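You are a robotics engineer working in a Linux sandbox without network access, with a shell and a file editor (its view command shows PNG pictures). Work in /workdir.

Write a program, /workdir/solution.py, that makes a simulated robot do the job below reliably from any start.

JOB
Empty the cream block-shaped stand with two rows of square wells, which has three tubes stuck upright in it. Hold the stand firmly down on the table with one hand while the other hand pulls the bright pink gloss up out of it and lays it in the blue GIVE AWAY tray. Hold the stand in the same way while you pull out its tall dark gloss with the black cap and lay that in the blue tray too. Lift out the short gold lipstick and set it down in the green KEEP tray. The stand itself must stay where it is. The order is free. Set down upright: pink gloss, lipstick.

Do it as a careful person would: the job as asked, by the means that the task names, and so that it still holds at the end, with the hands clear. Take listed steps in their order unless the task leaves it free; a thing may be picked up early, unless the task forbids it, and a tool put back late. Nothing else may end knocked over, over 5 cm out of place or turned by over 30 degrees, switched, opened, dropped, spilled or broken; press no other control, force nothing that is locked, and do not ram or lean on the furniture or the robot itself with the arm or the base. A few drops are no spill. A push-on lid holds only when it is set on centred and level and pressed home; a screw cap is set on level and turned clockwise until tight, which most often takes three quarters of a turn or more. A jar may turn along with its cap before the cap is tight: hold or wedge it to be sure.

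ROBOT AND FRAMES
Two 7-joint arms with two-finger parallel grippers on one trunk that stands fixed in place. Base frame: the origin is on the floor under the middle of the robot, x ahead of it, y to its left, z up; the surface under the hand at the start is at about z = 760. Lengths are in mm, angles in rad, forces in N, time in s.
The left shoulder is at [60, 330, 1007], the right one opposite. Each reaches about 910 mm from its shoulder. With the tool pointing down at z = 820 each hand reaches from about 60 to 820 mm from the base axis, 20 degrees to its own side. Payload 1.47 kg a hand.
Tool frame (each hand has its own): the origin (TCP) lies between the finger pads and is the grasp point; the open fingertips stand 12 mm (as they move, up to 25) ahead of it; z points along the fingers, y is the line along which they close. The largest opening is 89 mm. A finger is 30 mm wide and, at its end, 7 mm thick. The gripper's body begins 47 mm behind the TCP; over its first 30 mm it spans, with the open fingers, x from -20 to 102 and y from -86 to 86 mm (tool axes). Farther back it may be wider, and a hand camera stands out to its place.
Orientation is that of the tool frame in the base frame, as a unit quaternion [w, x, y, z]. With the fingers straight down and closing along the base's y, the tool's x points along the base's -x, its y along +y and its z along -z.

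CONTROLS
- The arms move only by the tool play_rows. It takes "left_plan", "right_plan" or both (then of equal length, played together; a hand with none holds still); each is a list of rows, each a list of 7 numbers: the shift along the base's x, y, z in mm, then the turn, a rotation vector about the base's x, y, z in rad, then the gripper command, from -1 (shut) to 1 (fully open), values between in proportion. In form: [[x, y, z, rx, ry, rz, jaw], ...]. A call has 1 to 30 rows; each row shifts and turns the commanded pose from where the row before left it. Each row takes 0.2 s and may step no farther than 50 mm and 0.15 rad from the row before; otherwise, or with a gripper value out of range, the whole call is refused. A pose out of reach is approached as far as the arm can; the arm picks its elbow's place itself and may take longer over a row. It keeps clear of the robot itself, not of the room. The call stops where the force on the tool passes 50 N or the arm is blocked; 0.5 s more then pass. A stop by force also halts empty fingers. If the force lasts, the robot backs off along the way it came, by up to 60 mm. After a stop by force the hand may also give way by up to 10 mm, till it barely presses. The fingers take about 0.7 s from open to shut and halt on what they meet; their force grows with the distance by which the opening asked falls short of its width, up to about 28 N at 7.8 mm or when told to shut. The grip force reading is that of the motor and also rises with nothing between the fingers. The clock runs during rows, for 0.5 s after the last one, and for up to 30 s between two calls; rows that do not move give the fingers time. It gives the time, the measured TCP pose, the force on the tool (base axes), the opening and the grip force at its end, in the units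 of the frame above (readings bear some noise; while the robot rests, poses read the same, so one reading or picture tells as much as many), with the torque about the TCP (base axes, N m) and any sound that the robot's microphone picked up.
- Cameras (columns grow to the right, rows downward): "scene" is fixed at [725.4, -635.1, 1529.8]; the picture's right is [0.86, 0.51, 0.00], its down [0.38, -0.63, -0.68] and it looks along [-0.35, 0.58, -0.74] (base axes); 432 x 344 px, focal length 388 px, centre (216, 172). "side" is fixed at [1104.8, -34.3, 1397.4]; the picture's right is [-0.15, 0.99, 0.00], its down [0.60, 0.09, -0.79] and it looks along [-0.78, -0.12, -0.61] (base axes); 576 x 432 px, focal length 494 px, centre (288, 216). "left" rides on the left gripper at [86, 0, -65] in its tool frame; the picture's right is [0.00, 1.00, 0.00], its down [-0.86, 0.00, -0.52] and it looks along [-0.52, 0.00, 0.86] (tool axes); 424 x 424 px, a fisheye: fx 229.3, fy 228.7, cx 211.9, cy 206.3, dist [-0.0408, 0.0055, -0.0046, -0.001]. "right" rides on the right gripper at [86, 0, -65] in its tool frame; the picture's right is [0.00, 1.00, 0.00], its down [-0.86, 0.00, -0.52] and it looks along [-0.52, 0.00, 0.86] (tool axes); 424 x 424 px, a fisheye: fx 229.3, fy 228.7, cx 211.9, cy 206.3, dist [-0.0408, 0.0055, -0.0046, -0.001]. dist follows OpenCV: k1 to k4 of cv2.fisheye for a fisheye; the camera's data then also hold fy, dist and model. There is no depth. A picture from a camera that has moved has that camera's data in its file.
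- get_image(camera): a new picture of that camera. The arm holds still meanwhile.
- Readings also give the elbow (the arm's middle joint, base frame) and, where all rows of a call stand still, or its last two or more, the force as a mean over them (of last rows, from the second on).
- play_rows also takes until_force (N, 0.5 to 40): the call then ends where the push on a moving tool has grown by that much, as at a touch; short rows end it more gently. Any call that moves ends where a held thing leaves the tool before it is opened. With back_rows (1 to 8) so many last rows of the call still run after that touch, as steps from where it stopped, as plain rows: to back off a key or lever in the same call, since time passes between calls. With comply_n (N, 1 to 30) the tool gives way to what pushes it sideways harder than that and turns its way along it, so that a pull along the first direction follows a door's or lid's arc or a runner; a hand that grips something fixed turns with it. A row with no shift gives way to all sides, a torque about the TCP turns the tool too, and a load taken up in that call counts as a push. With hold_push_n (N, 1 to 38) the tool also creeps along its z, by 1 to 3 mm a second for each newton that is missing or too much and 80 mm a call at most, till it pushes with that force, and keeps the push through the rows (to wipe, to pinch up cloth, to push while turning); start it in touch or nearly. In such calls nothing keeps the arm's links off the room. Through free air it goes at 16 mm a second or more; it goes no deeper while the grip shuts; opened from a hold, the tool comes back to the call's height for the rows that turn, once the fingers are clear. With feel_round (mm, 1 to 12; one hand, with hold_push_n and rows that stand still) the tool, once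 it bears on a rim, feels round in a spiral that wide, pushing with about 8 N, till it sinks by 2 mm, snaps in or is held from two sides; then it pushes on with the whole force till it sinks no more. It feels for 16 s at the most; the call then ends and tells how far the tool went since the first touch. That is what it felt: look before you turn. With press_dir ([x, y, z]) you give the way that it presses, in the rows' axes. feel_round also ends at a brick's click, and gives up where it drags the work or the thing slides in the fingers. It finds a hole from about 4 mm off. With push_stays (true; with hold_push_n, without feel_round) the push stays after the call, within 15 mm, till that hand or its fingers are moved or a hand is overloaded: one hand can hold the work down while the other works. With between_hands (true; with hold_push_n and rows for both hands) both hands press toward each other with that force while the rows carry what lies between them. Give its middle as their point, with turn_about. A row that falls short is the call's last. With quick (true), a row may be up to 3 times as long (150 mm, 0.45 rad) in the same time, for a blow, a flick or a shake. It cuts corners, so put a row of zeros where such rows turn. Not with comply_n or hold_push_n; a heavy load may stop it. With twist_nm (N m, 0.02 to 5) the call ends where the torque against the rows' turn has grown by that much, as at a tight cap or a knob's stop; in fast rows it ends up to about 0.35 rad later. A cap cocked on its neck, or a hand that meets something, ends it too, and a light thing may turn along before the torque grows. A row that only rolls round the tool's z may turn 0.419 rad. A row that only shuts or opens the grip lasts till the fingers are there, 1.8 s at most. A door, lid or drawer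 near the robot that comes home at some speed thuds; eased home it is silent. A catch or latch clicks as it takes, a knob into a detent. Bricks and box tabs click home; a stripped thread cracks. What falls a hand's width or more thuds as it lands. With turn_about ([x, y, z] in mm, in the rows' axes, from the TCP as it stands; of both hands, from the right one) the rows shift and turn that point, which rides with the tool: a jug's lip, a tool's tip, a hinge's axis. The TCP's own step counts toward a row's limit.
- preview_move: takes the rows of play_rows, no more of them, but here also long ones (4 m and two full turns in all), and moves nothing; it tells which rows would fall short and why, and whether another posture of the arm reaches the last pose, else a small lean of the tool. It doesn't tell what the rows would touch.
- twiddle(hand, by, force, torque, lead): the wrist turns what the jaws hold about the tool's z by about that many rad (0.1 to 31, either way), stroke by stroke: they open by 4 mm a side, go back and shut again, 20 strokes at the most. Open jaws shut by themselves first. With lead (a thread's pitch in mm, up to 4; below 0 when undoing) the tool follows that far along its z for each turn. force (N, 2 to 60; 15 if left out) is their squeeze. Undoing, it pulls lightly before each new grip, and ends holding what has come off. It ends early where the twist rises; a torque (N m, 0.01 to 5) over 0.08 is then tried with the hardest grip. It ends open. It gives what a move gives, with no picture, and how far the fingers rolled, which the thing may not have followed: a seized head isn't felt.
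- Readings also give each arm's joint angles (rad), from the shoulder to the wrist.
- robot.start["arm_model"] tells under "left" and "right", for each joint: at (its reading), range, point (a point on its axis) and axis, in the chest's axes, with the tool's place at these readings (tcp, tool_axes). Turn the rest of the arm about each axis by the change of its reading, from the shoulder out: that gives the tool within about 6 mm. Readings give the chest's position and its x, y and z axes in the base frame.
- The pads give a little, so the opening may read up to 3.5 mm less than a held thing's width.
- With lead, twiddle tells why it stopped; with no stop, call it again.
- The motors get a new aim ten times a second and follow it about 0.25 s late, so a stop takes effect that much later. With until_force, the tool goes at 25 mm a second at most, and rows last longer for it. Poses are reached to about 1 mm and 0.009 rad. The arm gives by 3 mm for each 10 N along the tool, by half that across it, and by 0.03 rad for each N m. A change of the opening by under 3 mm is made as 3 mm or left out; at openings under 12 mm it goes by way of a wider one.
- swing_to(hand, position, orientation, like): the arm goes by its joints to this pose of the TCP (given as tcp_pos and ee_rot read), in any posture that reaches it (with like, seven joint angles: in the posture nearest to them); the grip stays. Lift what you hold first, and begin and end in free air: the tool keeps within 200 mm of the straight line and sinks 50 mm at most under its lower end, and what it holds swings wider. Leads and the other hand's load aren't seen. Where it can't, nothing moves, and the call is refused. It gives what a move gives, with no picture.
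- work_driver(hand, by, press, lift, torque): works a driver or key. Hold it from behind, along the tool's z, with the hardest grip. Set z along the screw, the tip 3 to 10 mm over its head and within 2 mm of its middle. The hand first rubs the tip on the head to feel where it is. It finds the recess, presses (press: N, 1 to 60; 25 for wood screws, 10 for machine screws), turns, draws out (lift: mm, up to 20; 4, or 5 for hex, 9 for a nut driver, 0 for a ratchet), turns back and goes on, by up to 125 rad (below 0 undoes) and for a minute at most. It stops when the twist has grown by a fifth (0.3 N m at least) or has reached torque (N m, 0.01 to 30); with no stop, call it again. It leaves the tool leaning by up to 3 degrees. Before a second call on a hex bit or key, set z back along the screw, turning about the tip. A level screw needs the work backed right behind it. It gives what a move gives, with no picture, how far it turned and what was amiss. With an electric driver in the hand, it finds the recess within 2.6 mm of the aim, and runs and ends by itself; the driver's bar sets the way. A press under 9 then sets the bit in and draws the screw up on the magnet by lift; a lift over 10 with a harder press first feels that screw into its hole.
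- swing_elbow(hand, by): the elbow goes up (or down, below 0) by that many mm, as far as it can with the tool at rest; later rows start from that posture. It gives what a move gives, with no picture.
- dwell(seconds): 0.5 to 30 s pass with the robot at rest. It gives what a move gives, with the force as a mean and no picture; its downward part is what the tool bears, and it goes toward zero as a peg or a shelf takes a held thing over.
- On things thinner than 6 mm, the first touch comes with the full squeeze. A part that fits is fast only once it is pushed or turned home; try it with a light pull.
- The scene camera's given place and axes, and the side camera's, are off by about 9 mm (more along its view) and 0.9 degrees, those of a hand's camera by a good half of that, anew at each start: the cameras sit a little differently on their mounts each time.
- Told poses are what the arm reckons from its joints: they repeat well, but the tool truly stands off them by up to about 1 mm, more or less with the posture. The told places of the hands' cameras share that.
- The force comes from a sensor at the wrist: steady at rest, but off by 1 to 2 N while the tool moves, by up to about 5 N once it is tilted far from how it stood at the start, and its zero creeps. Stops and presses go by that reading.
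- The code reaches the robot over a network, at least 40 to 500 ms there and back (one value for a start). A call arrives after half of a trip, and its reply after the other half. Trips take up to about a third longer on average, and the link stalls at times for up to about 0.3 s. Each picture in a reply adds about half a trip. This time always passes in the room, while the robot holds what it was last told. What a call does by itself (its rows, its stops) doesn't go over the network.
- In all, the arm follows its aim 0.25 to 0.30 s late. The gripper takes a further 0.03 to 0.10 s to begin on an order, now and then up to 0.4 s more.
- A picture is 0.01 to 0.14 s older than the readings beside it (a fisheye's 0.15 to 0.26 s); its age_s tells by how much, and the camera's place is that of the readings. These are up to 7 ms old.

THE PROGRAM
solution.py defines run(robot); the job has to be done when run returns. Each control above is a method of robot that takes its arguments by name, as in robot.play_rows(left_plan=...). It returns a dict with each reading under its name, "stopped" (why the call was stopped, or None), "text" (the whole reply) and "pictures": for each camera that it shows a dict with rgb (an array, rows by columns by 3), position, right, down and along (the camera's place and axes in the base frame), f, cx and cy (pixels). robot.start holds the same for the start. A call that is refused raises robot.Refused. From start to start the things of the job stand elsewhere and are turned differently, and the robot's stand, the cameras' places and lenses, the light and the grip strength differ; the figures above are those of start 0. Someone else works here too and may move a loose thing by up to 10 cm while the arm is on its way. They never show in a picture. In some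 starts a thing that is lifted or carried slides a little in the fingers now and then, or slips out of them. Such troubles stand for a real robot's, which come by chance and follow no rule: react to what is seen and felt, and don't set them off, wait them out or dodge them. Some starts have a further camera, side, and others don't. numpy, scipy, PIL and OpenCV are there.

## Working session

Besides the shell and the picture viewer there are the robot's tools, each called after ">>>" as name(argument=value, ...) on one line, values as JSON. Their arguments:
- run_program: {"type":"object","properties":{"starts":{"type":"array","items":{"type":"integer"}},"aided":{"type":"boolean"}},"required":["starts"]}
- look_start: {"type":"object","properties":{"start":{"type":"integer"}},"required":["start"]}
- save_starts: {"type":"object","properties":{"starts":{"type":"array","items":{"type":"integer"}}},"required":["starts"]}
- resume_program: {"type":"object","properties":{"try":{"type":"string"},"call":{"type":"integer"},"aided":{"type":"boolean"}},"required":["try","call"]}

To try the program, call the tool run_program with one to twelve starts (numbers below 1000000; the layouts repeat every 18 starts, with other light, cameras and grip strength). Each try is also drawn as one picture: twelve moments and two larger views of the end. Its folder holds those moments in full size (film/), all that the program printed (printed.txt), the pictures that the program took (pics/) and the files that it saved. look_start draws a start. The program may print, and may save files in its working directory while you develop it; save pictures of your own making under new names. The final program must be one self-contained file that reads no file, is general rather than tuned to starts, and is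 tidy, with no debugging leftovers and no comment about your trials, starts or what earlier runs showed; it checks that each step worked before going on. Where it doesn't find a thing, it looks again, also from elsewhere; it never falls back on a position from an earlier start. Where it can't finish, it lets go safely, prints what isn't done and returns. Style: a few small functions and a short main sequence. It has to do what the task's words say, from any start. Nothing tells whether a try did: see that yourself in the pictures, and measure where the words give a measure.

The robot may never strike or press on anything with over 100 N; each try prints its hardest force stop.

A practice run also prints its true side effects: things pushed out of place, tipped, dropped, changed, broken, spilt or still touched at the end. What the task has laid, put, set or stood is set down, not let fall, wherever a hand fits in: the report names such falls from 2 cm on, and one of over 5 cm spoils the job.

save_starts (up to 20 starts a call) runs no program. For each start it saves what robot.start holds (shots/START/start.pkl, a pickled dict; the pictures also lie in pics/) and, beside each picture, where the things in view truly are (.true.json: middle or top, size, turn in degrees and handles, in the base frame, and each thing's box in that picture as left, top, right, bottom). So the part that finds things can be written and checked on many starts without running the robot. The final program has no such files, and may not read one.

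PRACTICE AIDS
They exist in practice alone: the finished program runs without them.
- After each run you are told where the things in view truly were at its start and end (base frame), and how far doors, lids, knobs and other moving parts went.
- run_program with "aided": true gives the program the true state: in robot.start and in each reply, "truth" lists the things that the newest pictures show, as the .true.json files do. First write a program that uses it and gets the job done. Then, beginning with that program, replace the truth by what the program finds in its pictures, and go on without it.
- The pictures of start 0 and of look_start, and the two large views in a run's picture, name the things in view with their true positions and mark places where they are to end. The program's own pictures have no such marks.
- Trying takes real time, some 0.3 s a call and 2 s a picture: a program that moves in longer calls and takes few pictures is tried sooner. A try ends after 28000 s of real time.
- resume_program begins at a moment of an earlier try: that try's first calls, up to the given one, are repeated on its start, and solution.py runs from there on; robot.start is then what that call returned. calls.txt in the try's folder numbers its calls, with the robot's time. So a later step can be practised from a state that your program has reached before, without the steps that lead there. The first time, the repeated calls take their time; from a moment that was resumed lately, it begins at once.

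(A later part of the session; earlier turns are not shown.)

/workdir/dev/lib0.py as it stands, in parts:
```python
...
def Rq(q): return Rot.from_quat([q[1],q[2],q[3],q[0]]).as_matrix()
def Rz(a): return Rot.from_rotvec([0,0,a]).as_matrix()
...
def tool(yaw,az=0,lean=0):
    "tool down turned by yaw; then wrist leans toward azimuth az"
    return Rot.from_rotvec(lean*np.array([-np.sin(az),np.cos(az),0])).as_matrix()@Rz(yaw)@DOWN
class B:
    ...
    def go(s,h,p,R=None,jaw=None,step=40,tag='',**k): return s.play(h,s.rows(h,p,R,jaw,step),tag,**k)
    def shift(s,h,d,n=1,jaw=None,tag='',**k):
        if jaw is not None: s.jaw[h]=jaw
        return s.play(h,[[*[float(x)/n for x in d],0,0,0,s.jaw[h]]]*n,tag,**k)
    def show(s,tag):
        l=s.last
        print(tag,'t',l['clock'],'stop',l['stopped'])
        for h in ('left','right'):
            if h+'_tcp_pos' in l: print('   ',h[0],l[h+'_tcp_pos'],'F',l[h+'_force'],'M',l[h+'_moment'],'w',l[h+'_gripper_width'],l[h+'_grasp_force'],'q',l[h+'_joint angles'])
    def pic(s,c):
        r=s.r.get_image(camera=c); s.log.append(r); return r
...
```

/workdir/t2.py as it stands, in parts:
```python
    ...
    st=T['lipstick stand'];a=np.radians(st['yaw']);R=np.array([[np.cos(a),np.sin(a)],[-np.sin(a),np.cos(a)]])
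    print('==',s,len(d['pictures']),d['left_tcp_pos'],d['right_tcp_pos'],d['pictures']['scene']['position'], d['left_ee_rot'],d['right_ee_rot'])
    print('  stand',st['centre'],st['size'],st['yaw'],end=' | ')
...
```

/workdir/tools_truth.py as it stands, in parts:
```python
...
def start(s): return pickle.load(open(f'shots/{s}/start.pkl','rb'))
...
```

View /workdir/runs/002_start0/film.png

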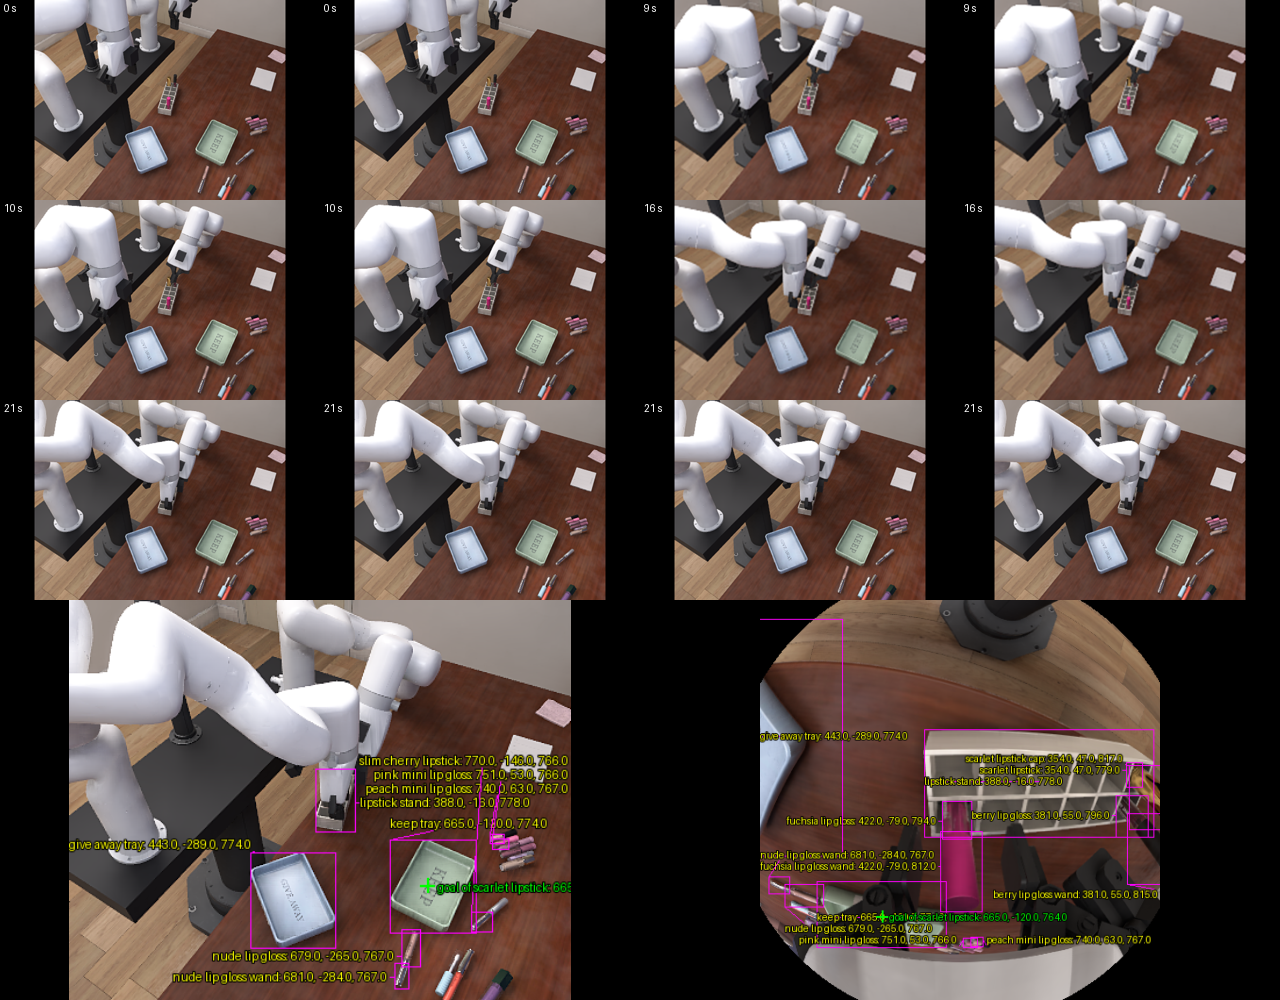

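```bash
cd /workdir; cat > dev/mont.py <<'E'
import cv2,sys,numpy as np
out=sys.argv[1]; sc=float(sys.argv[2]); nc=int(sys.argv[3]); ims=[]
for f in sys.argv[4:]:
    im=cv2.imread(f); k=sc*424/im.shape[0]
    im=cv2.resize(im,None,fx=k,fy=k,interpolation=cv2.INTER_CUBIC); cv2.putText(im,f.split('/')[-1][:-4],(4,16),0,.5,(0,255,255),1); ims.append(im)
rows=[np.hstack([i[:min(j.shape[0] for j in ims)] for i in ims[k:k+nc]]) for k in range(0,len(ims),nc)]
W=max(r.shape[1] for r in rows)
cv2.imwrite(out,np.vstack([np.pad(r,((0,0),(0,W-r.shape[1]),(0,0))) for r in rows]))
E
P=runs/002_start0/pics; python3 dev/mont.py v/a.png 1.6 2 $P/003_left.png $P/005_left.png $P/022_right.png $P/021_side.png
```

```text
(no output)
```

View /workdir/v/a.png

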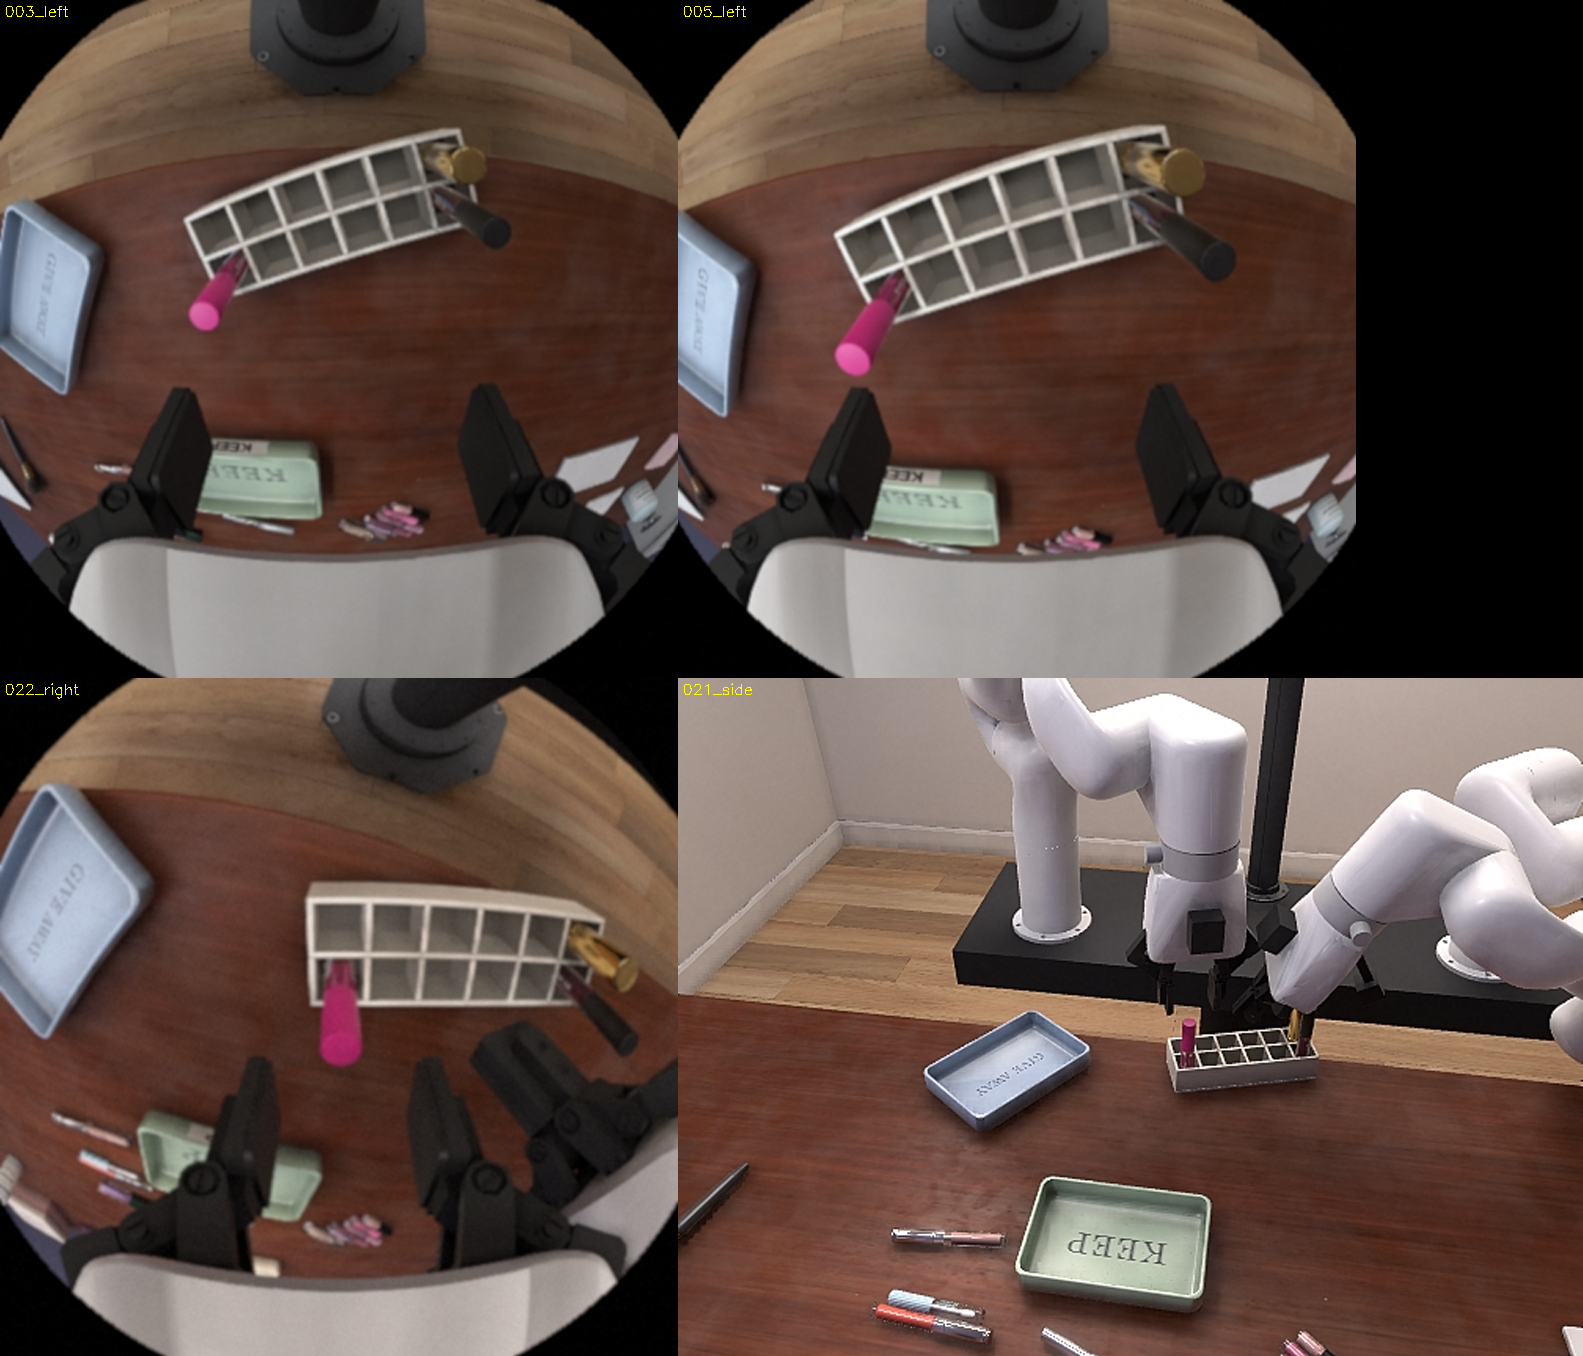

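```bash
cd /workdir; cat > dev/kin0.py <<'E'
class Chain:
    def __init__(s,start,h):
        m=start['arm_model'][h]; s.h=h
        s.at=np.array(m['at']); s.lo,s.hi=np.array(m['range']).T
        s.pt=np.array(m['point'])+start['chest position']; s.ax=np.array(m['axis']); s.ax/=np.linalg.norm(s.ax,axis=1)[:,None]
        s.tcp=np.array(m['tcp'])+start['chest position']; s.R=np.array(m['tool_axes']).T
    def fk(s,Q):
        N=len(Q); R=np.tile(np.eye(3),(N,1,1)); t=np.zeros((N,3)); P=[];A=[]
        for i in range(7):
            p=R@s.pt[i]+t; P.append(p); A.append(R@s.ax[i])
            R=R@Rot.from_rotvec(np.outer(Q[:,i]-s.at[i],s.ax[i])).as_matrix(); t=p-R@s.pt[i]
        return R@s.tcp+t,R@s.R,np.stack(P,1),np.stack(A,1)
    def ik(s,p,R,Q,it=60,pref=None):
        Q=Q.copy()
        for k in range(it):
            t,M,P,A=s.fk(Q)
            e=np.hstack([(p-t)/300,Rot.from_matrix(R@M.transpose(0,2,1)).as_rotvec()])
            J=np.concatenate([np.cross(A,t[:,None]-P)/300,A],2).transpose(0,2,1)
            z=np.zeros_like(Q) if pref is None or k>it-8 else .2*(pref-Q)*[1,1,1,0,.5,.2,0]
            d=z+(J.transpose(0,2,1)@np.linalg.solve(J@J.transpose(0,2,1)+1e-3*np.eye(6),(e[...,None]-J@z[...,None])))[...,0]
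            d*=np.minimum(1,.4/np.abs(d).max(1,keepdims=True).clip(1e-9))
            Q=Q+d; Q[:,6]=(Q[:,6]+np.pi)%(2*np.pi)-np.pi
            Q[:,:6]=np.clip(Q[:,:6],s.lo[:6]+.1,s.hi[:6]-.1)
        return Q,np.linalg.norm(e,axis=1)
def quat(R):
    q=Rot.from_matrix(R).as_quat(); return [float(q[3]),*map(float,q[:3])]
def swing(b,ch,p,R,tag=''):
    pref=np.array([0.3 if ch.h=='left' else .3,0.2,0,1.8,0,1.2,0.])
    Q,e=ch.ik(np.array([p],float),R[None],pref[None],pref=pref)
    print('ik',Q[0],e)
    b.last=b.r.swing_to(hand=ch.h,position=[float(x) for x in p],orientation=quat(R),like=[float(x) for x in Q[0]]); b.show(tag); return b.last
E
cat > dev/e2.py <<'E'
def run(robot):
    b=B(robot); L=Chain(robot.start,'left'); Rr=Chain(robot.start,'right')
    def snap(c,tag):
        b.last=robot.dwell(seconds=.5); r=b.pic(c); b.log[-1]=dict(tag=tag,pic=r['pictures'][c],rd={k:v for k,v in b.last.items() if k!='pictures'})
    # left camera looks along -y at the right gripper
    b.go('left',[400,250,1100])
    R=tool(np.radians(90),np.radians(90),np.radians(58))
    r=swing(b,L,[450,60,950],R,'L'); print(r['text'])
    for yaw in (0,90,180):
        r=swing(b,Rr,[450,-170,960],tool(np.radians(-yaw if yaw<180 else 180)),'R')
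        for jaw in ((1,-.1,-.62,-1) if yaw==90 else (-1,)):
            b.shift('right',[0,0,0],1,jaw=jaw); snap('left',f'{yaw}_{jaw}')
    pickle.dump(b.log,open('log.pkl','wb'))
    b.go('right',[420,-300,1000],jaw=-.1)
    c=np.array([388.,-16,796]); yaw=np.radians(-73); S=Rz(yaw)
    az=np.radians(55)
    R=tool(az+np.pi,az,np.radians(35))   # camera on the low side
    print(R)
    tip=c+S@[-14,0,0]
    p=tip-R[:,2]*25-R[:,0]*15
    swing(b,L,p+[0,0,150],R,'above')
    b.shift('left',[0,0,0],1,jaw=-1)
    b.go('left',p+[0,0,15],R,tag='near',step=20)
    r=b.shift('left',[0,0,-30],10,until_force=5,tag='touch'); print(p,r['text'][:300])
    r=b.shift('left',[0,0,0],5,hold_push_n=25,press_dir=[0,0,-1],push_stays=True,tag='press')
    b.pic('side');b.pic('left')
    pk=c+S@[70,14,0]
    R=tool(np.radians(-73+180),np.radians(-73),np.radians(20))
    swing(b,Rr,[pk[0],pk[1]-80,980],R,'r')
    r=b.go('right',[pk[0],pk[1],900],R,tag='r above')
    b.pic('side');b.pic('right')
    r=b.go('right',[pk[0],pk[1],832],R,step=10,tag='r down',until_force=5)
    b.pic('side');b.pic('right');b.pic('scene')
    b.shift('right',[0,0,0],1,jaw=-1,tag='grip')
    for i in range(14):
        r=b.shift('right',[0,0,1.5 if i<10 else 8],1,tag='pull'); print([ (t['name'],t['centre'],t['tilt']) for t in r['truth'] if 'fuch' in t['name'] or 'stand' in t['name']])
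    b.pic('side');b.pic('right')
E
cat dev/lib0.py dev/kin0.py dev/e2.py > solution.py
```

```text
(no output)
```

>>> run_program(starts=[0], aided=true)

```text
start 0: the program ran to its end; ended at 61 s after 56 calls; force stops 0; side effects: gloss berry/cap is still touched; gloss fuchsia is still touched; gloss fuchsia/cap is still touched; picture: runs/003_start0/film.png
truly, at the start (base frame, mm): lipstick stand middle [388.0, -16.0, 778.0], turned -73.0 degrees; fuchsia lip gloss middle [422.0, -79.0, 794.0], turned -28.0 degrees; give away tray top [443.0, -289.0, 764.0], turned -36.0 degrees; berry lip gloss middle [381.0, 55.0, 796.0], turned -103.0 degrees; keep tray top [665.0, -120.0, 764.0], turned -90.0 degrees; berry lip gloss wand middle [381.0, 55.0, 815.0], turned -103.0 degrees; scarlet lipstick cap middle [354.0, 47.0, 817.0], turned -93.0 degrees; fuchsia lip gloss wand middle [422.0, -79.0, 812.0], turned -28.0 degrees; give away tray middle [443.0, -289.0, 774.0], turned -36.0 degrees; nude lip gloss middle [679.0, -265.0, 767.0], turned -174.0 degrees
truly, at the end (base frame, mm): lipstick stand middle [388.0, -17.0, 778.0], turned -72.0 degrees; fuchsia lip gloss middle [422.0, -79.0, 842.0], turned -28.0 degrees; give away tray top [443.0, -289.0, 764.0], turned -36.0 degrees; berry lip gloss middle [381.0, 51.0, 796.0], turned -102.0 degrees; scarlet lipstick middle [353.0, 45.0, 779.0], turned -92.0 degrees; keep tray top [665.0, -120.0, 764.0], turned -90.0 degrees; fuchsia lip gloss wand middle [422.0, -79.0, 859.0], turned -28.0 degrees; berry lip gloss wand middle [382.0, 52.0, 815.0], turned -102.0 degrees; scarlet lipstick cap middle [353.0, 45.0, 817.0], turned -92.0 degrees; give away tray middle [443.0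, -289.0, 774.0], turned -36.0 degrees; keep tray middle [665.0, -120.0, 774.0], turned -90.0 degrees; nude lip gloss middle [679.0, -265.0, 767.0], turned -174.0 degrees; peach mini lip gloss middle [740.0, 63.0, 767.0], turned -39.0 degrees; nude lip gloss wand middle [681.0, -284.0, 767.0], turned -174.0 degrees; pink mini lip gloss middle [751.0, 53.0, 766.0], turned -39.0 degrees; slim cherry lipstick middle [770.0, -146.0, 766.0], turned -22.0 degrees
.14, 2.208, 0.737, 0.869, 1.005]
    r [421.7, -79.0, 844.3] F [-0.6, 0.0, -0.4] M [-0.01, -0.09, -0.02] w 15.5 27.6 q [0.328, 0.068, 0.161, 2.381, 0.536, 0.693, 1.349]
[('lipstick stand', [388.0, -17.0, 778.0], 0), ('fuchsia lip gloss', [422.0, -79.0, 807.0], 0), ('fuchsia lip gloss wand', [422.0, -79.0, 825.0], 0)]
pull t 56.7 stop None
    l [391.5, -1.4, 833.9] F [0.9, 1.6, 23.7] M [1.42, 0.07, -0.06] w 0.0 23.0 q [0.435, 0.246, 0.14, 2.208, 0.737, 0.869, 1.005]
    r [422.2, -78.7, 846.8] F [-0.6, 0.1, -0.2] M [-0.01, -0.08, -0.01] w 15.5 28.2 q [0.328, 0.065, 0.159, 2.377, 0.532, 0.698, 1.354]
[('lipstick stand', [388.0, -17.0, 778.0], 0), ('fuchsia lip gloss', [422.0, -79.0, 810.0], 0), ('fuchsia lip gloss wand', [422.0, -79.0, 827.0], 0)]
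pull t 57.6 stop None
    l [391.5, -1.4, 833.9] F [0.9, 1.7, 23.8] M [1.41, 0.07, -0.05] w 0.0 22.4 q [0.435, 0.246, 0.14, 2.208, 0.737, 0.869, 1.005]
    r [422.3, -79.2, 854.4] F [-0.4, -0.1, -0.5] M [0.0, -0.05, -0.01] w 15.5 27.8 q [0.326, 0.047, 0.157, 2.375, 0.524, 0.719, 1.365]
[('lipstick stand', [388.0, -17.0, 778.0], 0), ('fuchsia lip gloss', [422.0, -79.0, 817.0], 0), ('fuchsia lip gloss wand', [422.0, -79.0, 835.0], 0)]
pull t 58.4 stop None
    l [391.5, -1.4, 833.9] F [0.9, 1.6, 23.7] M [1.42, 0.07, -0.06] w 0.0 23.2 q [0.435, 0.246, 0.14, 2.208, 0.737, 0.869, 1.005]
    r [422.3, -78.8, 862.4] F [-0.2, 0.2, -0.2] M [-0.03, -0.04, 0.01] w 15.5 27.8 q [0.325, 0.03, 0.157, 2.368, 0.515, 0.74, 1.377]
[('lipstick stand', [388.0, -17.0, 778.0], 0), ('fuchsia lip gloss', [422.0, -79.0, 825.0], 0), ('fuchsia lip gloss wand', [422.0, -79.0, 843.0], 0)]
pull t 59.3 stop None
    l [391.5, -1.4, 833.9] F [0.8, 1.5, 23.3] M [1.4, 0.06, -0.06] w 0.0 23.0 q [0.435, 0.246, 0.14, 2.208, 0.737, 0.869, 1.005]
    r [421.9, -79.9, 870.4] F [-0.3, 0.1, -0.4] M [0.0, -0.05, -0.01] w 15.5 28.0 q [0.323, 0.01, 0.154, 2.363, 0.506, 0.764, 1.388]
[('lipstick stand', [388.0, -17.0, 778.0], 0), ('fuchsia lip gloss', [422.0, -80.0, 833.0], 0), ('fuchsia lip gloss wand', [422.0, -80.0, 851.0], 0)]
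pull t 60.1 stop None
    l [391.5, -1.4, 833.9] F [0.8, 1.5, 23.8] M [1.43, 0.05, -0.06] w 0.0 23.2 q [0.435, 0.246, 0.14, 2.208, 0.737, 0.869, 1.005]
    r [422.0, -79.2, 878.0] F [-0.6, 0.1, -0.5] M [-0.02, -0.06, -0.01] w 15.5 28.3 q [0.321, -0.003, 0.154, 2.354, 0.497, 0.785, 1.4]
[('lipstick stand', [388.0, -17.0, 778.0], 0), ('fuchsia lip gloss', [422.0, -79.0, 841.0], 0), ('fuchsia lip gloss wand', [422.0, -79.0, 859.0], 0)]
```

```bash
cd /workdir/runs/003_start0; grep -v -E '^(chest|left_|right_|clock)' printed.txt | sed -n '/^above/,$p' | sed 's/lipstick //; s/fuchsia lip //g; s/ q \[.*//' | cut -c1-200 | head -64; ls pics/*.png | tr '\n' ' '
cd /workdir; cat > dev/cam.py <<'E'
import numpy as np,cv2
def project(cam,P):
    d=(np.asarray(P,float)-cam['position'])@np.array([cam['right'],cam['down'],cam['along']]).T
    if 'dist' in cam:
        r=np.hypot(d[...,0],d[...,1])+1e-9; th=np.arctan2(r,d[...,2]); k=cam['dist']
        s=th*(1+k[0]*th**2+k[1]*th**4+k[2]*th**6+k[3]*th**8)/r
    else: s=1/np.maximum(d[...,2],1e-6)
    return np.stack([cam['cx']+cam['f']*s*d[...,0],cam['cy']+cam.get('fy',cam['f'])*s*d[...,1]],-1)
def sample(cam,P):
    uv=project(cam,P).astype(np.float32); return cv2.remap(cam['rgb'],uv[...,0],uv[...,1],cv2.INTER_CUBIC)
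E
cat > dev/g1.py <<'E'
import pickle,sys; sys.path.insert(0,'dev')
from cam import *; from lib0 import *
log=pickle.load(open('runs/003_start0/log.pkl','rb')); ims=[]
for e in log:
    p=np.array(e['rd']['right_tcp_pos']); R=Rq(e['rd']['right_ee_rot']); ax=0 if not e['tag'].startswith('90') else 1
    if e['tag'].startswith('180') : pass
    u,v=np.meshgrid(np.arange(-130,130,.5),np.arange(-260,50,.5))
    im=sample(e['pic'],p+u[...,None]*R[:,ax]+v[...,None]*R[:,2])[...,::-1]
    im=(255*(im/255.)**.6).astype(np.uint8)
    for k in range(-120,130,20):
        im[::4,(k+130)*2]=(0,255,0) if k else (0,0,255); cv2.putText(im,str(k),((k+130)*2-10,610),0,.35,(0,255,255))
    for k in range(-240,50,20):
        im[(k+260)*2,::4]=(0,255,0) if k else (0,0,255); cv2.putText(im,str(k),(0,(k+260)*2),0,.35,(0,255,255))
    cv2.putText(im,e['tag']+' w%.0f'%e['rd']['right_gripper_width'],(200,20),0,.6,(0,0,255),2); ims.append(im)
cv2.imwrite('v/a.png',np.vstack([np.hstack(ims[:3]),np.hstack(ims[3:])]))
E
python3 dev/g1.py
```

```text
above t 32.3 stop None
    l [384.7, -1.0, 974.6] F [-0.4, -0.1, 0.3] M [0.04, -0.06, 0.02] w 88.8 0.1
    r [419.5, -299.6, 1000.4] F [-0.1, 0.2, 0.0] M [-0.02, -0.02, 0.02] w 39.9 0.0
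 t 33.7 stop None
    l [384.8, -0.9, 974.6] F [-0.3, -0.1, 0.1] M [0.02, -0.05, 0.01] w 0.0 23.3
    r [419.6, -299.6, 1000.3] F [0.0, 0.0, 0.0] M [0.01, -0.01, 0.02] w 39.9 0.0
near t 35.8 stop None
    l [385.0, -0.9, 840.5] F [0.1, 0.1, 0.4] M [0.02, -0.02, 0.0] w 0.0 22.9
    r [419.6, -299.6, 1000.4] F [0.0, 0.1, 0.0] M [-0.01, 0.0, 0.02] w 39.9 0.1
touch t 37.2 stop stopped in row 4 (left hand): the force on the tool changed by as much as was asked; the commanded pose now lies on the row's line, as far along as the tool got
    l [385.8, -0.9, 837.5] F [-0.1, 0.1, 2.0] M [0.14, -0.04, 0.0] w 0.0 23.2
    r [419.6, -299.6, 1000.4] F [-0.1, 0.1, 0.0] M [0.0, -0.01, 0.02] w 39.9 0.1
[385.08  -0.93 825.08] clock: 37.2
r
press t 38.9 stop None
    l [391.2, -1.3, 834.2] F [0.5, 1.8, 23.7] M [1.4, 0.04, -0.03] w 0.0 22.8
    r [419.3, -299.6, 1000.5] F [-0.1, 0.0, -0.1] M [0.01, -0.01, 0.02] w 39.9 0.2
ik [ 0.3  -0.24 -0.04  2.28  0.38  1.14  1.37] [0.]
r t 41.5 stop None
    l [391.8, -1.0, 834.1] F [0.5, 1.6, 24.0] M [1.45, 0.04, -0.04] w 0.0 23.4
    r [421.7, -158.6, 980.2] F [-0.4, 0.2, -0.2] M [-0.02, -0.06, -0.01] w 39.9 0.0
r above t 42.7 stop None
    l [391.7, -1.1, 834.1] F [0.7, 1.5, 24.2] M [1.47, 0.08, -0.07] w 0.0 22.9
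    r [421.9, -79.1, 900.5] F [-0.2, 0.0, 0.2] M [0.01, -0.04, 0.0] w 39.9 0.1
r down t 46.5 stop None
    l [391.5, -1.4, 834.0] F [0.7, 1.6, 23.7] M [1.42, 0.06, -0.05] w 0.0 22.4
    r [421.7, -79.1, 831.2] F [-0.3, -0.1, 0.1] M [0.01, -0.04, -0.01] w 39.9 0.0
grip t 48.3 stop None
    l [391.5, -1.4, 834.0] F [0.8, 1.5, 23.9] M [1.44, 0.07, -0.06] w 0.0 23.0
    r [421.4, -79.3, 831.5] F [-0.4, 0.0, 0.1] M [0.0, -0.05, -0.01] w 15.5 27.5
pull t 49.1 stop None
    l [391.5, -1.4, 834.0] F [0.8, 1.6, 23.9] M [1.44, 0.07, -0.06] w 0.0 23.3
    r [421.8, -78.8, 832.4] F [-0.4, 0.0, -0.4] M [0.01, -0.05, -0.01] w 15.5 27.8
[('stand', [388.0, -17.0, 778.0], 0), ('gloss', [422.0, -79.0, 795.0], 0), ('gloss wand', [422.0, -79.0, 813.0], 0)]
pull t 50.0 stop None
    l [391.5, -1.4, 834.0] F [0.8, 1.6, 23.8] M [1.42, 0.07, -0.06] w 0.0 22.9
    r [421.7, -78.7, 834.6] F [-0.4, 0.1, -0.4] M [-0.01, -0.06, -0.01] w 15.5 27.7
[('stand', [388.0, -17.0, 778.0], 0), ('gloss', [422.0, -79.0, 798.0], 0), ('gloss wand', [422.0, -79.0, 815.0], 0)]
pull t 50.8 stop None
    l [391.5, -1.4, 834.0] F [0.8, 1.6, 23.7] M [1.41, 0.06, -0.06] w 0.0 22.8
    r [421.7, -78.8, 835.8] F [-0.4, 0.2, -0.3] M [-0.02, -0.05, -0.01] w 15.5 27.5
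[('stand', [388.0, -17.0, 778.0], 0), ('gloss', [422.0, -79.0, 799.0], 0), ('gloss wand', [422.0, -79.0, 816.0], 0)]
pull t 51.6 stop None
    l [391.5, -1.4, 834.0] F [0.9, 1.5, 23.8] M [1.43, 0.07, -0.06] w 0.0 22.2
    r [421.3, -78.9, 837.0] F [-0.5, 0.2, -0.2] M [-0.03, -0.08, -0.02] w 15.5 28.0
[('stand', [388.0, -17.0, 778.0], 0), ('gloss', [422.0, -79.0, 800.0], 0), ('gloss wand', [422.0, -79.0, 818.0], 0)]
pull t 52.5 stop None
    l [391.5, -1.4, 834.0] F [0.9, 1.5, 23.8] M [1.43, 0.07, -0.07] w 0.0 22.5
    r [422.0, -80.0, 838.9] F [-0.5, 0.0, -0.4] M [0.0, -0.07, -0.02] w 15.5 28.2
[('stand', [388.0, -17.0, 778.0], 0), ('gloss', [422.0, -80.0, 802.0], 0), ('gloss wand', [422.0, -80.0, 820.0], 0)]
pull t 53.3 stop None
    l [391.5, -1.4, 833.9] F [0.9, 1.5, 23.7] M [1.44, 0.07, -0.07] w 0.0 22.7
    r [422.4, -79.3, 839.9] F [-0.4, 0.2, -0.4] M [-0.02, -0.07, -0.01] w 15.5 27.6
[('stand', [388.0, -17.0, 778.0], 0), ('gloss', [423.0, -79.0, 803.0], 0), ('gloss wand', [423.0, -79.0, 821.0], 0)]
pull t 54.2 stop None
    l [391.5, -1.4, 833.9] F [1.0, 1.6, 23.5] M [1.4, 0.07, -0.06] w 0.0 23.0
    r [422.3, -79.0, 842.4] F [-0.3, 0.0, -0.3] M [0.0, -0.04, -0.01] w 15.5 27.9
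[('stand', [388.0, -17.0, 778.0], 0), ('gloss', [422.0, -79.0, 805.0], 0), ('gloss wand', [422.0, -79.0, 823.0], 0)]
pull t 55.0 stop None
    l [391.5, -1.4, 833.9] F [1.0, 1.5, 23.5] M [1.41, 0.08, -0.07] w 0.0 23.2
    r [422.0, -79.2, 843.6] F [-0.5, 0.0, -0.4] M [-0.01, -0.07, -0.02] w 15.5 27.9
[('stand', [388.0, -17.0, 778.0], 0), ('gloss', [422.0, -79.0, 806.0], 0), ('gloss wand', [422.0, -79.0, 824.0], 0)]
pull t 55.9 stop None
    l [391.5, -1.4, 833.9] F [1.0, 1.6, 23.8] M [1.43, 0.08, -0.07] w 0.0 23.0
pics/000_left.png pics/000_right.png pics/000_scene.png pics/000_side.png pics/007_left.png pics/012_left.png pics/016_left.png pics/019_left.png pics/022_left.png pics/027_left.png pics/036_side.png pics/037_left.png pics/040_side.png pics/041_right.png pics/044_side.png pics/045_right.png pics/046_scene.png pics/064_side.png pics/065_right.png 
```

View /workdir/v/a.png

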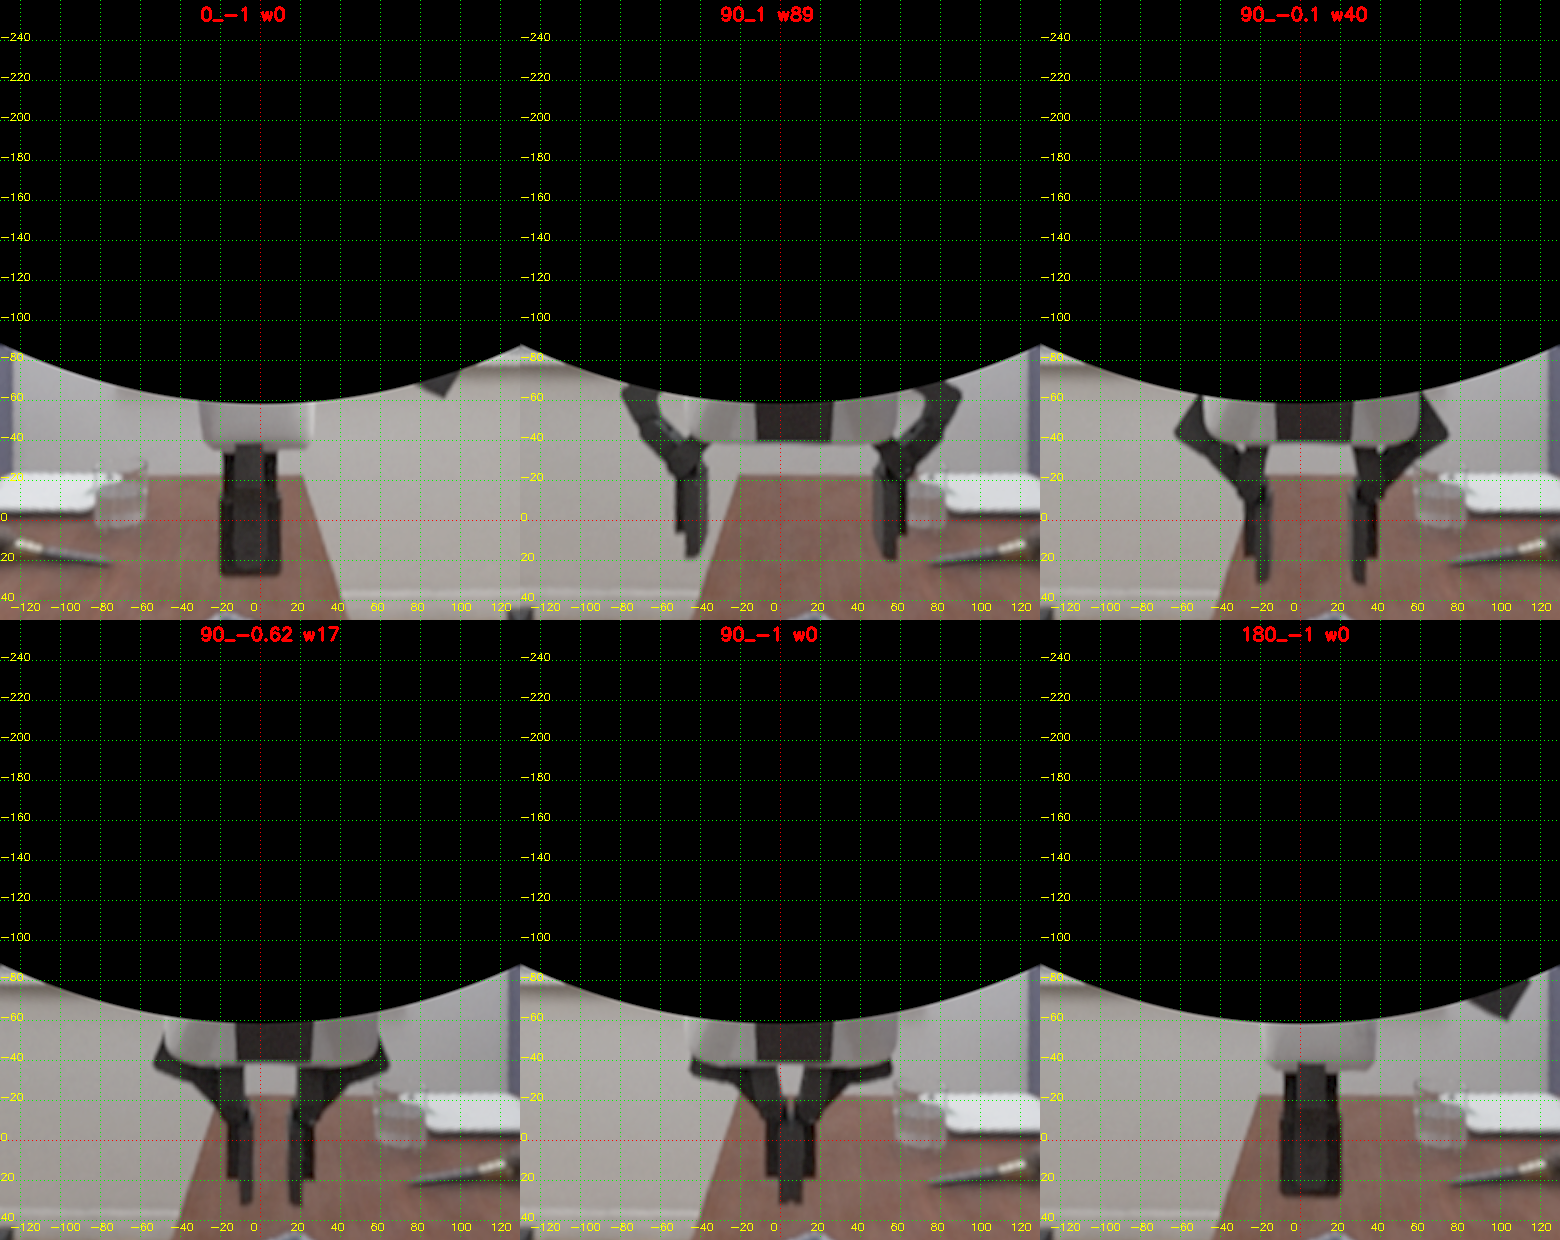

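```bash
cd /workdir; cat > dev/e3.py <<'E'
def run(robot):
    b=B(robot); L=Chain(robot.start,'left'); Rr=Chain(robot.start,'right')
    T={t['name']:t for t in robot.start['truth'] if 'centre' in t}
    def snap(c,tag):
        b.last=robot.dwell(seconds=.5); r=b.pic(c); b.log[-1]=dict(tag=tag,pic=r['pictures'][c],rd={k:v for k,v in b.last.items() if k!='pictures'})
    def tr(r,w): print('      ',[(t['name'][-12:],t['centre'],t['tilt']) for t in r['truth'] if 'centre' in t and (w in t['name'] or 'stand' in t['name'])])
    b.go('left',[400,300,1100])
    R=tool(np.radians(90),np.radians(90),np.radians(105))
    r=swing(b,L,[480,130,1000],R,'L')
    for yaw in (0,90,180):
        r=swing(b,Rr,[480,-200,930],tool(np.radians(-yaw if yaw<180 else 180)),'R')
        b.shift('right',[0,0,0],1,jaw=-.1); snap('left',f'{yaw}_')
    pickle.dump(b.log,open('log.pkl','wb'))
    swing(b,L,[400,400,1100],tool(0))
    st=T['lipstick stand']; c=np.array(st['centre']); yaw=np.radians(st['yaw']); S=Rz(yaw)
    R=tool(yaw+np.pi/2)
    for w,o,goal,off in (('berry',[-70,14,0],'give away tray',45),('scarlet',[-70,-14,0],'keep tray',0)):
        p=c+S@o
        swing(b,Rr,[p[0],p[1],1000],R)
        b.go('right',[p[0],p[1],880],R,jaw=-.1)
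        r=b.go('right',[p[0],p[1],830],R,step=10,until_force=5); tr(r,w)
        r=b.shift('right',[0,0,0],1,jaw=-1,tag='grip');tr(r,w)
        for d in (.7,.7,1,3,10):
            r=b.shift('right',[0,0,d],1,tag='pull'); tr(r,w)
        b.shift('right',[0,0,105],5)
        g=np.array(T[goal]['centre'])+Rz(np.radians(T[goal]['yaw']))@[off,0,0]
        r=b.go('right',[g[0],g[1],950],step=25);tr(r,w); b.pic('right')
        r=b.go('right',[g[0],g[1],840],step=25);tr(r,w)
        r=b.shift('right',[0,0,-15],15,until_force=3,tag='touch');tr(r,w)
        r=b.shift('right',[0,0,0],1,jaw=-.1,tag='open');tr(r,w)
        r=b.shift('right',[0,0,120],6);tr(r,w); b.pic('right')
E
cat dev/lib0.py dev/kin0.py dev/e3.py > solution.py
```

```text
(no output)
```

>>> run_program(starts=[1], aided=true)

```text
start 1: the program ran to its end; ended at 86 s after 49 calls; force stops 0; side effects: none; picture: runs/004_start1/film.png
truly, at the start (base frame, mm): lipstick stand middle [436.0, -15.0, 778.0], turned -103.0 degrees; fuchsia lip gloss middle [434.0, -86.0, 794.0], turned -58.0 degrees; give away tray top [447.0, -281.0, 764.0], turned -132.0 degrees; berry lip gloss middle [465.0, 50.0, 796.0], turned -133.0 degrees; scarlet lipstick middle [438.0, 56.0, 779.0], turned -123.0 degrees; keep tray top [665.0, -70.0, 764.0], turned -90.0 degrees; berry lip gloss wand middle [465.0, 50.0, 815.0], turned -133.0 degrees; scarlet lipstick cap middle [438.0, 56.0, 817.0], turned -123.0 degrees; fuchsia lip gloss wand middle [434.0, -86.0, 812.0], turned -58.0 degrees; give away tray middle [447.0, -281.0, 774.0], turned -132.0 degrees; keep tray middle [665.0, -70.0, 774.0], turned -90.0 degrees; peach mini lip gloss middle [740.0, 113.0, 767.0], turned -39.0 degrees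; pink mini lip gloss middle [751.0, 103.0, 766.0], turned -39.0 degrees; peach mini lip gloss wand middle [750.0, 125.0, 767.0], turned -39.0 degrees; dusty rose lip gloss middle [769.0, 103.0, 767.0], turned -40.0 degrees; pink mini lip gloss wand middle [759.0, 113.0, 766.0], turned -39.0 degrees
truly, at the end (base frame, mm): lipstick stand middle [436.0, -15.0, 778.0], turned -103.0 degrees; fuchsia lip gloss middle [434.0, -86.0, 794.0], turned -58.0 degrees; give away tray top [447.0, -281.0, 764.0], turned -132.0 degrees; berry lip gloss middle [417.0, -315.0, 796.0], turned -133.0 degrees; scarlet lipstick middle [665.0, -69.0, 779.0], turned -123.0 degrees; keep tray top [665.0, -70.0, 764.0], turned -90.0 degrees; scarlet lipstick cap middle [665.0, -69.0, 817.0], turned -123.0 degrees; keep tray middle [665.0, -70.0, 774.0], turned -90.0 degrees; slim cherry lipstick middle [770.0, -96.0, 766.0], turned -22.0 degrees; slim cherry lipstick cap middle [788.0, -51.0, 766.0], turned -22.0 degrees; nude lip gloss middle [679.0, -215.0, 767.0], turned -174.0 degrees; clear lip gloss middle [754.0, -202.0, 767.0], turned 176.0 degrees; coral lip gloss wand middle [769.0, -214.0, 767.0], turned -4.0 degrees; pearl lip oil middle [786.0, 58.0, 769.0], turned -40.0 degrees; fuchsia lip gloss wand middle [434.0, -86.0, 812.0], turned -58.0 degrees; clear lip gloss wand middle [753.0, -221.0, 767.0], turned 176.0 degrees
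[0.037, -0.443, -0.183, 2.077, -0.075, 1.503, 3.016]
    r [438.2, 56.2, 950.5] F [0.0, 0.1, -0.4] M [-0.02, 0.0, 0.01] w 18.7 27.8 q [0.583, 0.255, 0.239, 1.777, -0.068, 1.119, -2.072]
 t 75.5 stop None
    l [399.8, 400.0, 1100.0] F [-0.1, -0.2, -0.1] M [0.03, -0.02, 0.0] w 88.7 0.1 q [0.037, -0.443, -0.183, 2.079, -0.075, 1.503, 3.016]
    r [664.4, -69.9, 951.3] F [-0.4, 0.4, 0.2] M [-0.07, -0.06, 0.0] w 18.7 28.2 q [0.326, 0.712, 0.138, 1.077, -0.093, 1.356, -2.466]
       [('pstick stand', [436.0, -15.0, 778.0], 0), ('let lipstick', [664.0, -70.0, 900.0], 0), ('lipstick cap', [664.0, -70.0, 939.0], 0)]
 t 78.4 stop None
    l [399.8, 400.0, 1100.0] F [-0.3, -0.3, -0.1] M [0.04, -0.03, 0.0] w 88.7 0.1 q [0.037, -0.443, -0.183, 2.077, -0.075, 1.503, 3.016]
    r [665.6, -69.7, 838.2] F [0.1, 0.2, -0.3] M [-0.04, 0.02, 0.0] w 18.7 27.7 q [0.339, 0.787, 0.101, 1.274, -0.084, 1.084, -2.466]
       [('pstick stand', [436.0, -15.0, 778.0], 0), ('let lipstick', [665.0, -70.0, 787.0], 0), ('lipstick cap', [665.0, -70.0, 825.0], 0)]
touch t 81.6 stop stopped in row 12 (right hand): the force on the tool changed by as much as was asked; the commanded pose now lies on the row's line, as far along as the tool got
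    l [399.8, 400.0, 1100.0] F [-0.2, -0.1, -0.1] M [0.02, -0.02, 0.0] w 88.7 0.1 q [0.037, -0.443, -0.183, 2.077, -0.075, 1.503, 3.016]
    r [665.7, -69.7, 829.9] F [-0.4, 0.2, 0.5] M [-0.01, -0.05, 0.01] w 18.7 27.7 q [0.337, 0.794, 0.103, 1.288, -0.086, 1.059, -2.464]
       [('pstick stand', [436.0, -15.0, 778.0], 0), ('let lipstick', [665.0, -69.0, 779.0], 0), ('lipstick cap', [665.0, -70.0, 817.0], 0)]
open t 83.6 stop None
    l [399.9, 400.0, 1100.0] F [-0.2, -0.3, -0.1] M [0.04, -0.03, 0.0] w 88.7 0.1 q [0.037, -0.443, -0.183, 2.077, -0.075, 1.503, 3.016]
    r [665.2, -70.4, 831.1] F [0.0, 0.1, -0.1] M [-0.02, 0.0, 0.0] w 39.6 0.0 q [0.335, 0.789, 0.103, 1.293, -0.086, 1.058, -2.466]
       [('pstick stand', [436.0, -15.0, 778.0], 0), ('let lipstick', [665.0, -69.0, 779.0], 0), ('lipstick cap', [665.0, -69.0, 817.0], 0)]
 t 85.7 stop None
    l [399.9, 400.0, 1100.0] F [-0.2, -0.3, -0.2] M [0.04, -0.03, 0.0] w 88.7 0.0 q [0.037, -0.443, -0.183, 2.077, -0.075, 1.503, 3.016]
    r [665.4, -70.2, 950.6] F [-0.4, 0.1, -0.1] M [-0.02, -0.06, 0.01] w 39.6 0.0 q [0.332, 0.71, 0.127, 1.082, -0.086, 1.349, -2.471]
       [('pstick stand', [436.0, -15.0, 778.0], 0), ('let lipstick', [665.0, -69.0, 779.0], 0), ('lipstick cap', [665.0, -69.0, 817.0], 0)]
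```

```bash
cd /workdir; grep -v '^    l ' runs/004_start1/printed.txt | sed -n '/^grip/,$p' | sed 's/ q \[.*//' | cut -c1-170 | grep -v pstick.stand | grep -A1 -E '^(pull|grip|touch)' | grep -v '^--' | paste - - | cut -c1-200 | sed 's/stopped in.*\t//' ; sed -i 's/003_start0/004_start1/; s/np.vstack(\[np.hstack(ims\[:3\]),np.hstack(ims\[3:\])\])/np.hstack(ims)/; s/np.arange(-260,50,.5)/np.arange(-360,50,.5)/; s/range(-240,50,20)/range(-340,50,20)/; s/k+260/k+360/g; s/610/810/' dev/g1.py; python3 dev/g1.py
```

```text
grip t 37.5 stop None	    r [465.0, 50.4, 830.1] F [0.0, 0.0, 0.2] M [0.0, 0.0, 0.01] w 14.8 28.1
pull t 38.5 stop None	    r [464.9, 50.3, 831.0] F [0.1, 0.4, 0.3] M [-0.06, 0.02, 0.02] w 14.8 27.7
pull t 39.5 stop None	    r [465.0, 50.4, 831.1] F [0.0, 0.3, 0.1] M [-0.05, 0.01, 0.01] w 14.8 27.7
pull t 40.5 stop None	    r [465.0, 50.3, 832.0] F [0.0, 0.1, 0.0] M [-0.02, 0.0, 0.01] w 14.8 28.2
pull t 41.5 stop None	    r [465.0, 50.2, 835.2] F [0.2, 0.2, -0.1] M [-0.04, 0.03, 0.01] w 14.8 27.9
pull t 42.5 stop None	    r [464.6, 49.6, 845.1] F [-0.1, -0.2, -0.4] M [0.01, -0.01, 0.0] w 14.8 27.7
touch t 53.4 stop     r [417.3, -314.3, 830.3] 
grip t 65.9 stop None	    r [438.0, 56.6, 829.9] F [-0.2, 0.1, -0.1] M [0.0, -0.02, 0.01] w 18.7 28.0
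pull t 66.9 stop None	    r [438.1, 56.7, 830.8] F [-0.2, 0.3, -0.4] M [-0.04, -0.04, 0.01] w 18.7 27.8
pull t 67.8 stop None	    r [438.1, 56.7, 830.8] F [-0.2, 0.0, -0.2] M [-0.01, -0.04, 0.01] w 18.7 27.3
pull t 68.8 stop None	    r [438.1, 56.6, 832.7] F [0.0, 0.1, -0.2] M [-0.01, -0.01, 0.01] w 18.7 27.7
pull t 69.7 stop None	    r [438.3, 56.8, 835.9] F [0.2, 0.1, -0.3] M [-0.02, 0.02, 0.0] w 18.7 28.3
pull t 70.7 stop None	    r [437.7, 56.1, 845.2] F [0.1, -0.3, -0.6] M [0.04, 0.01, 0.0] w 18.7 28.2
touch t 81.6 stop     r [665.7, -69.7, 829.9] F
```

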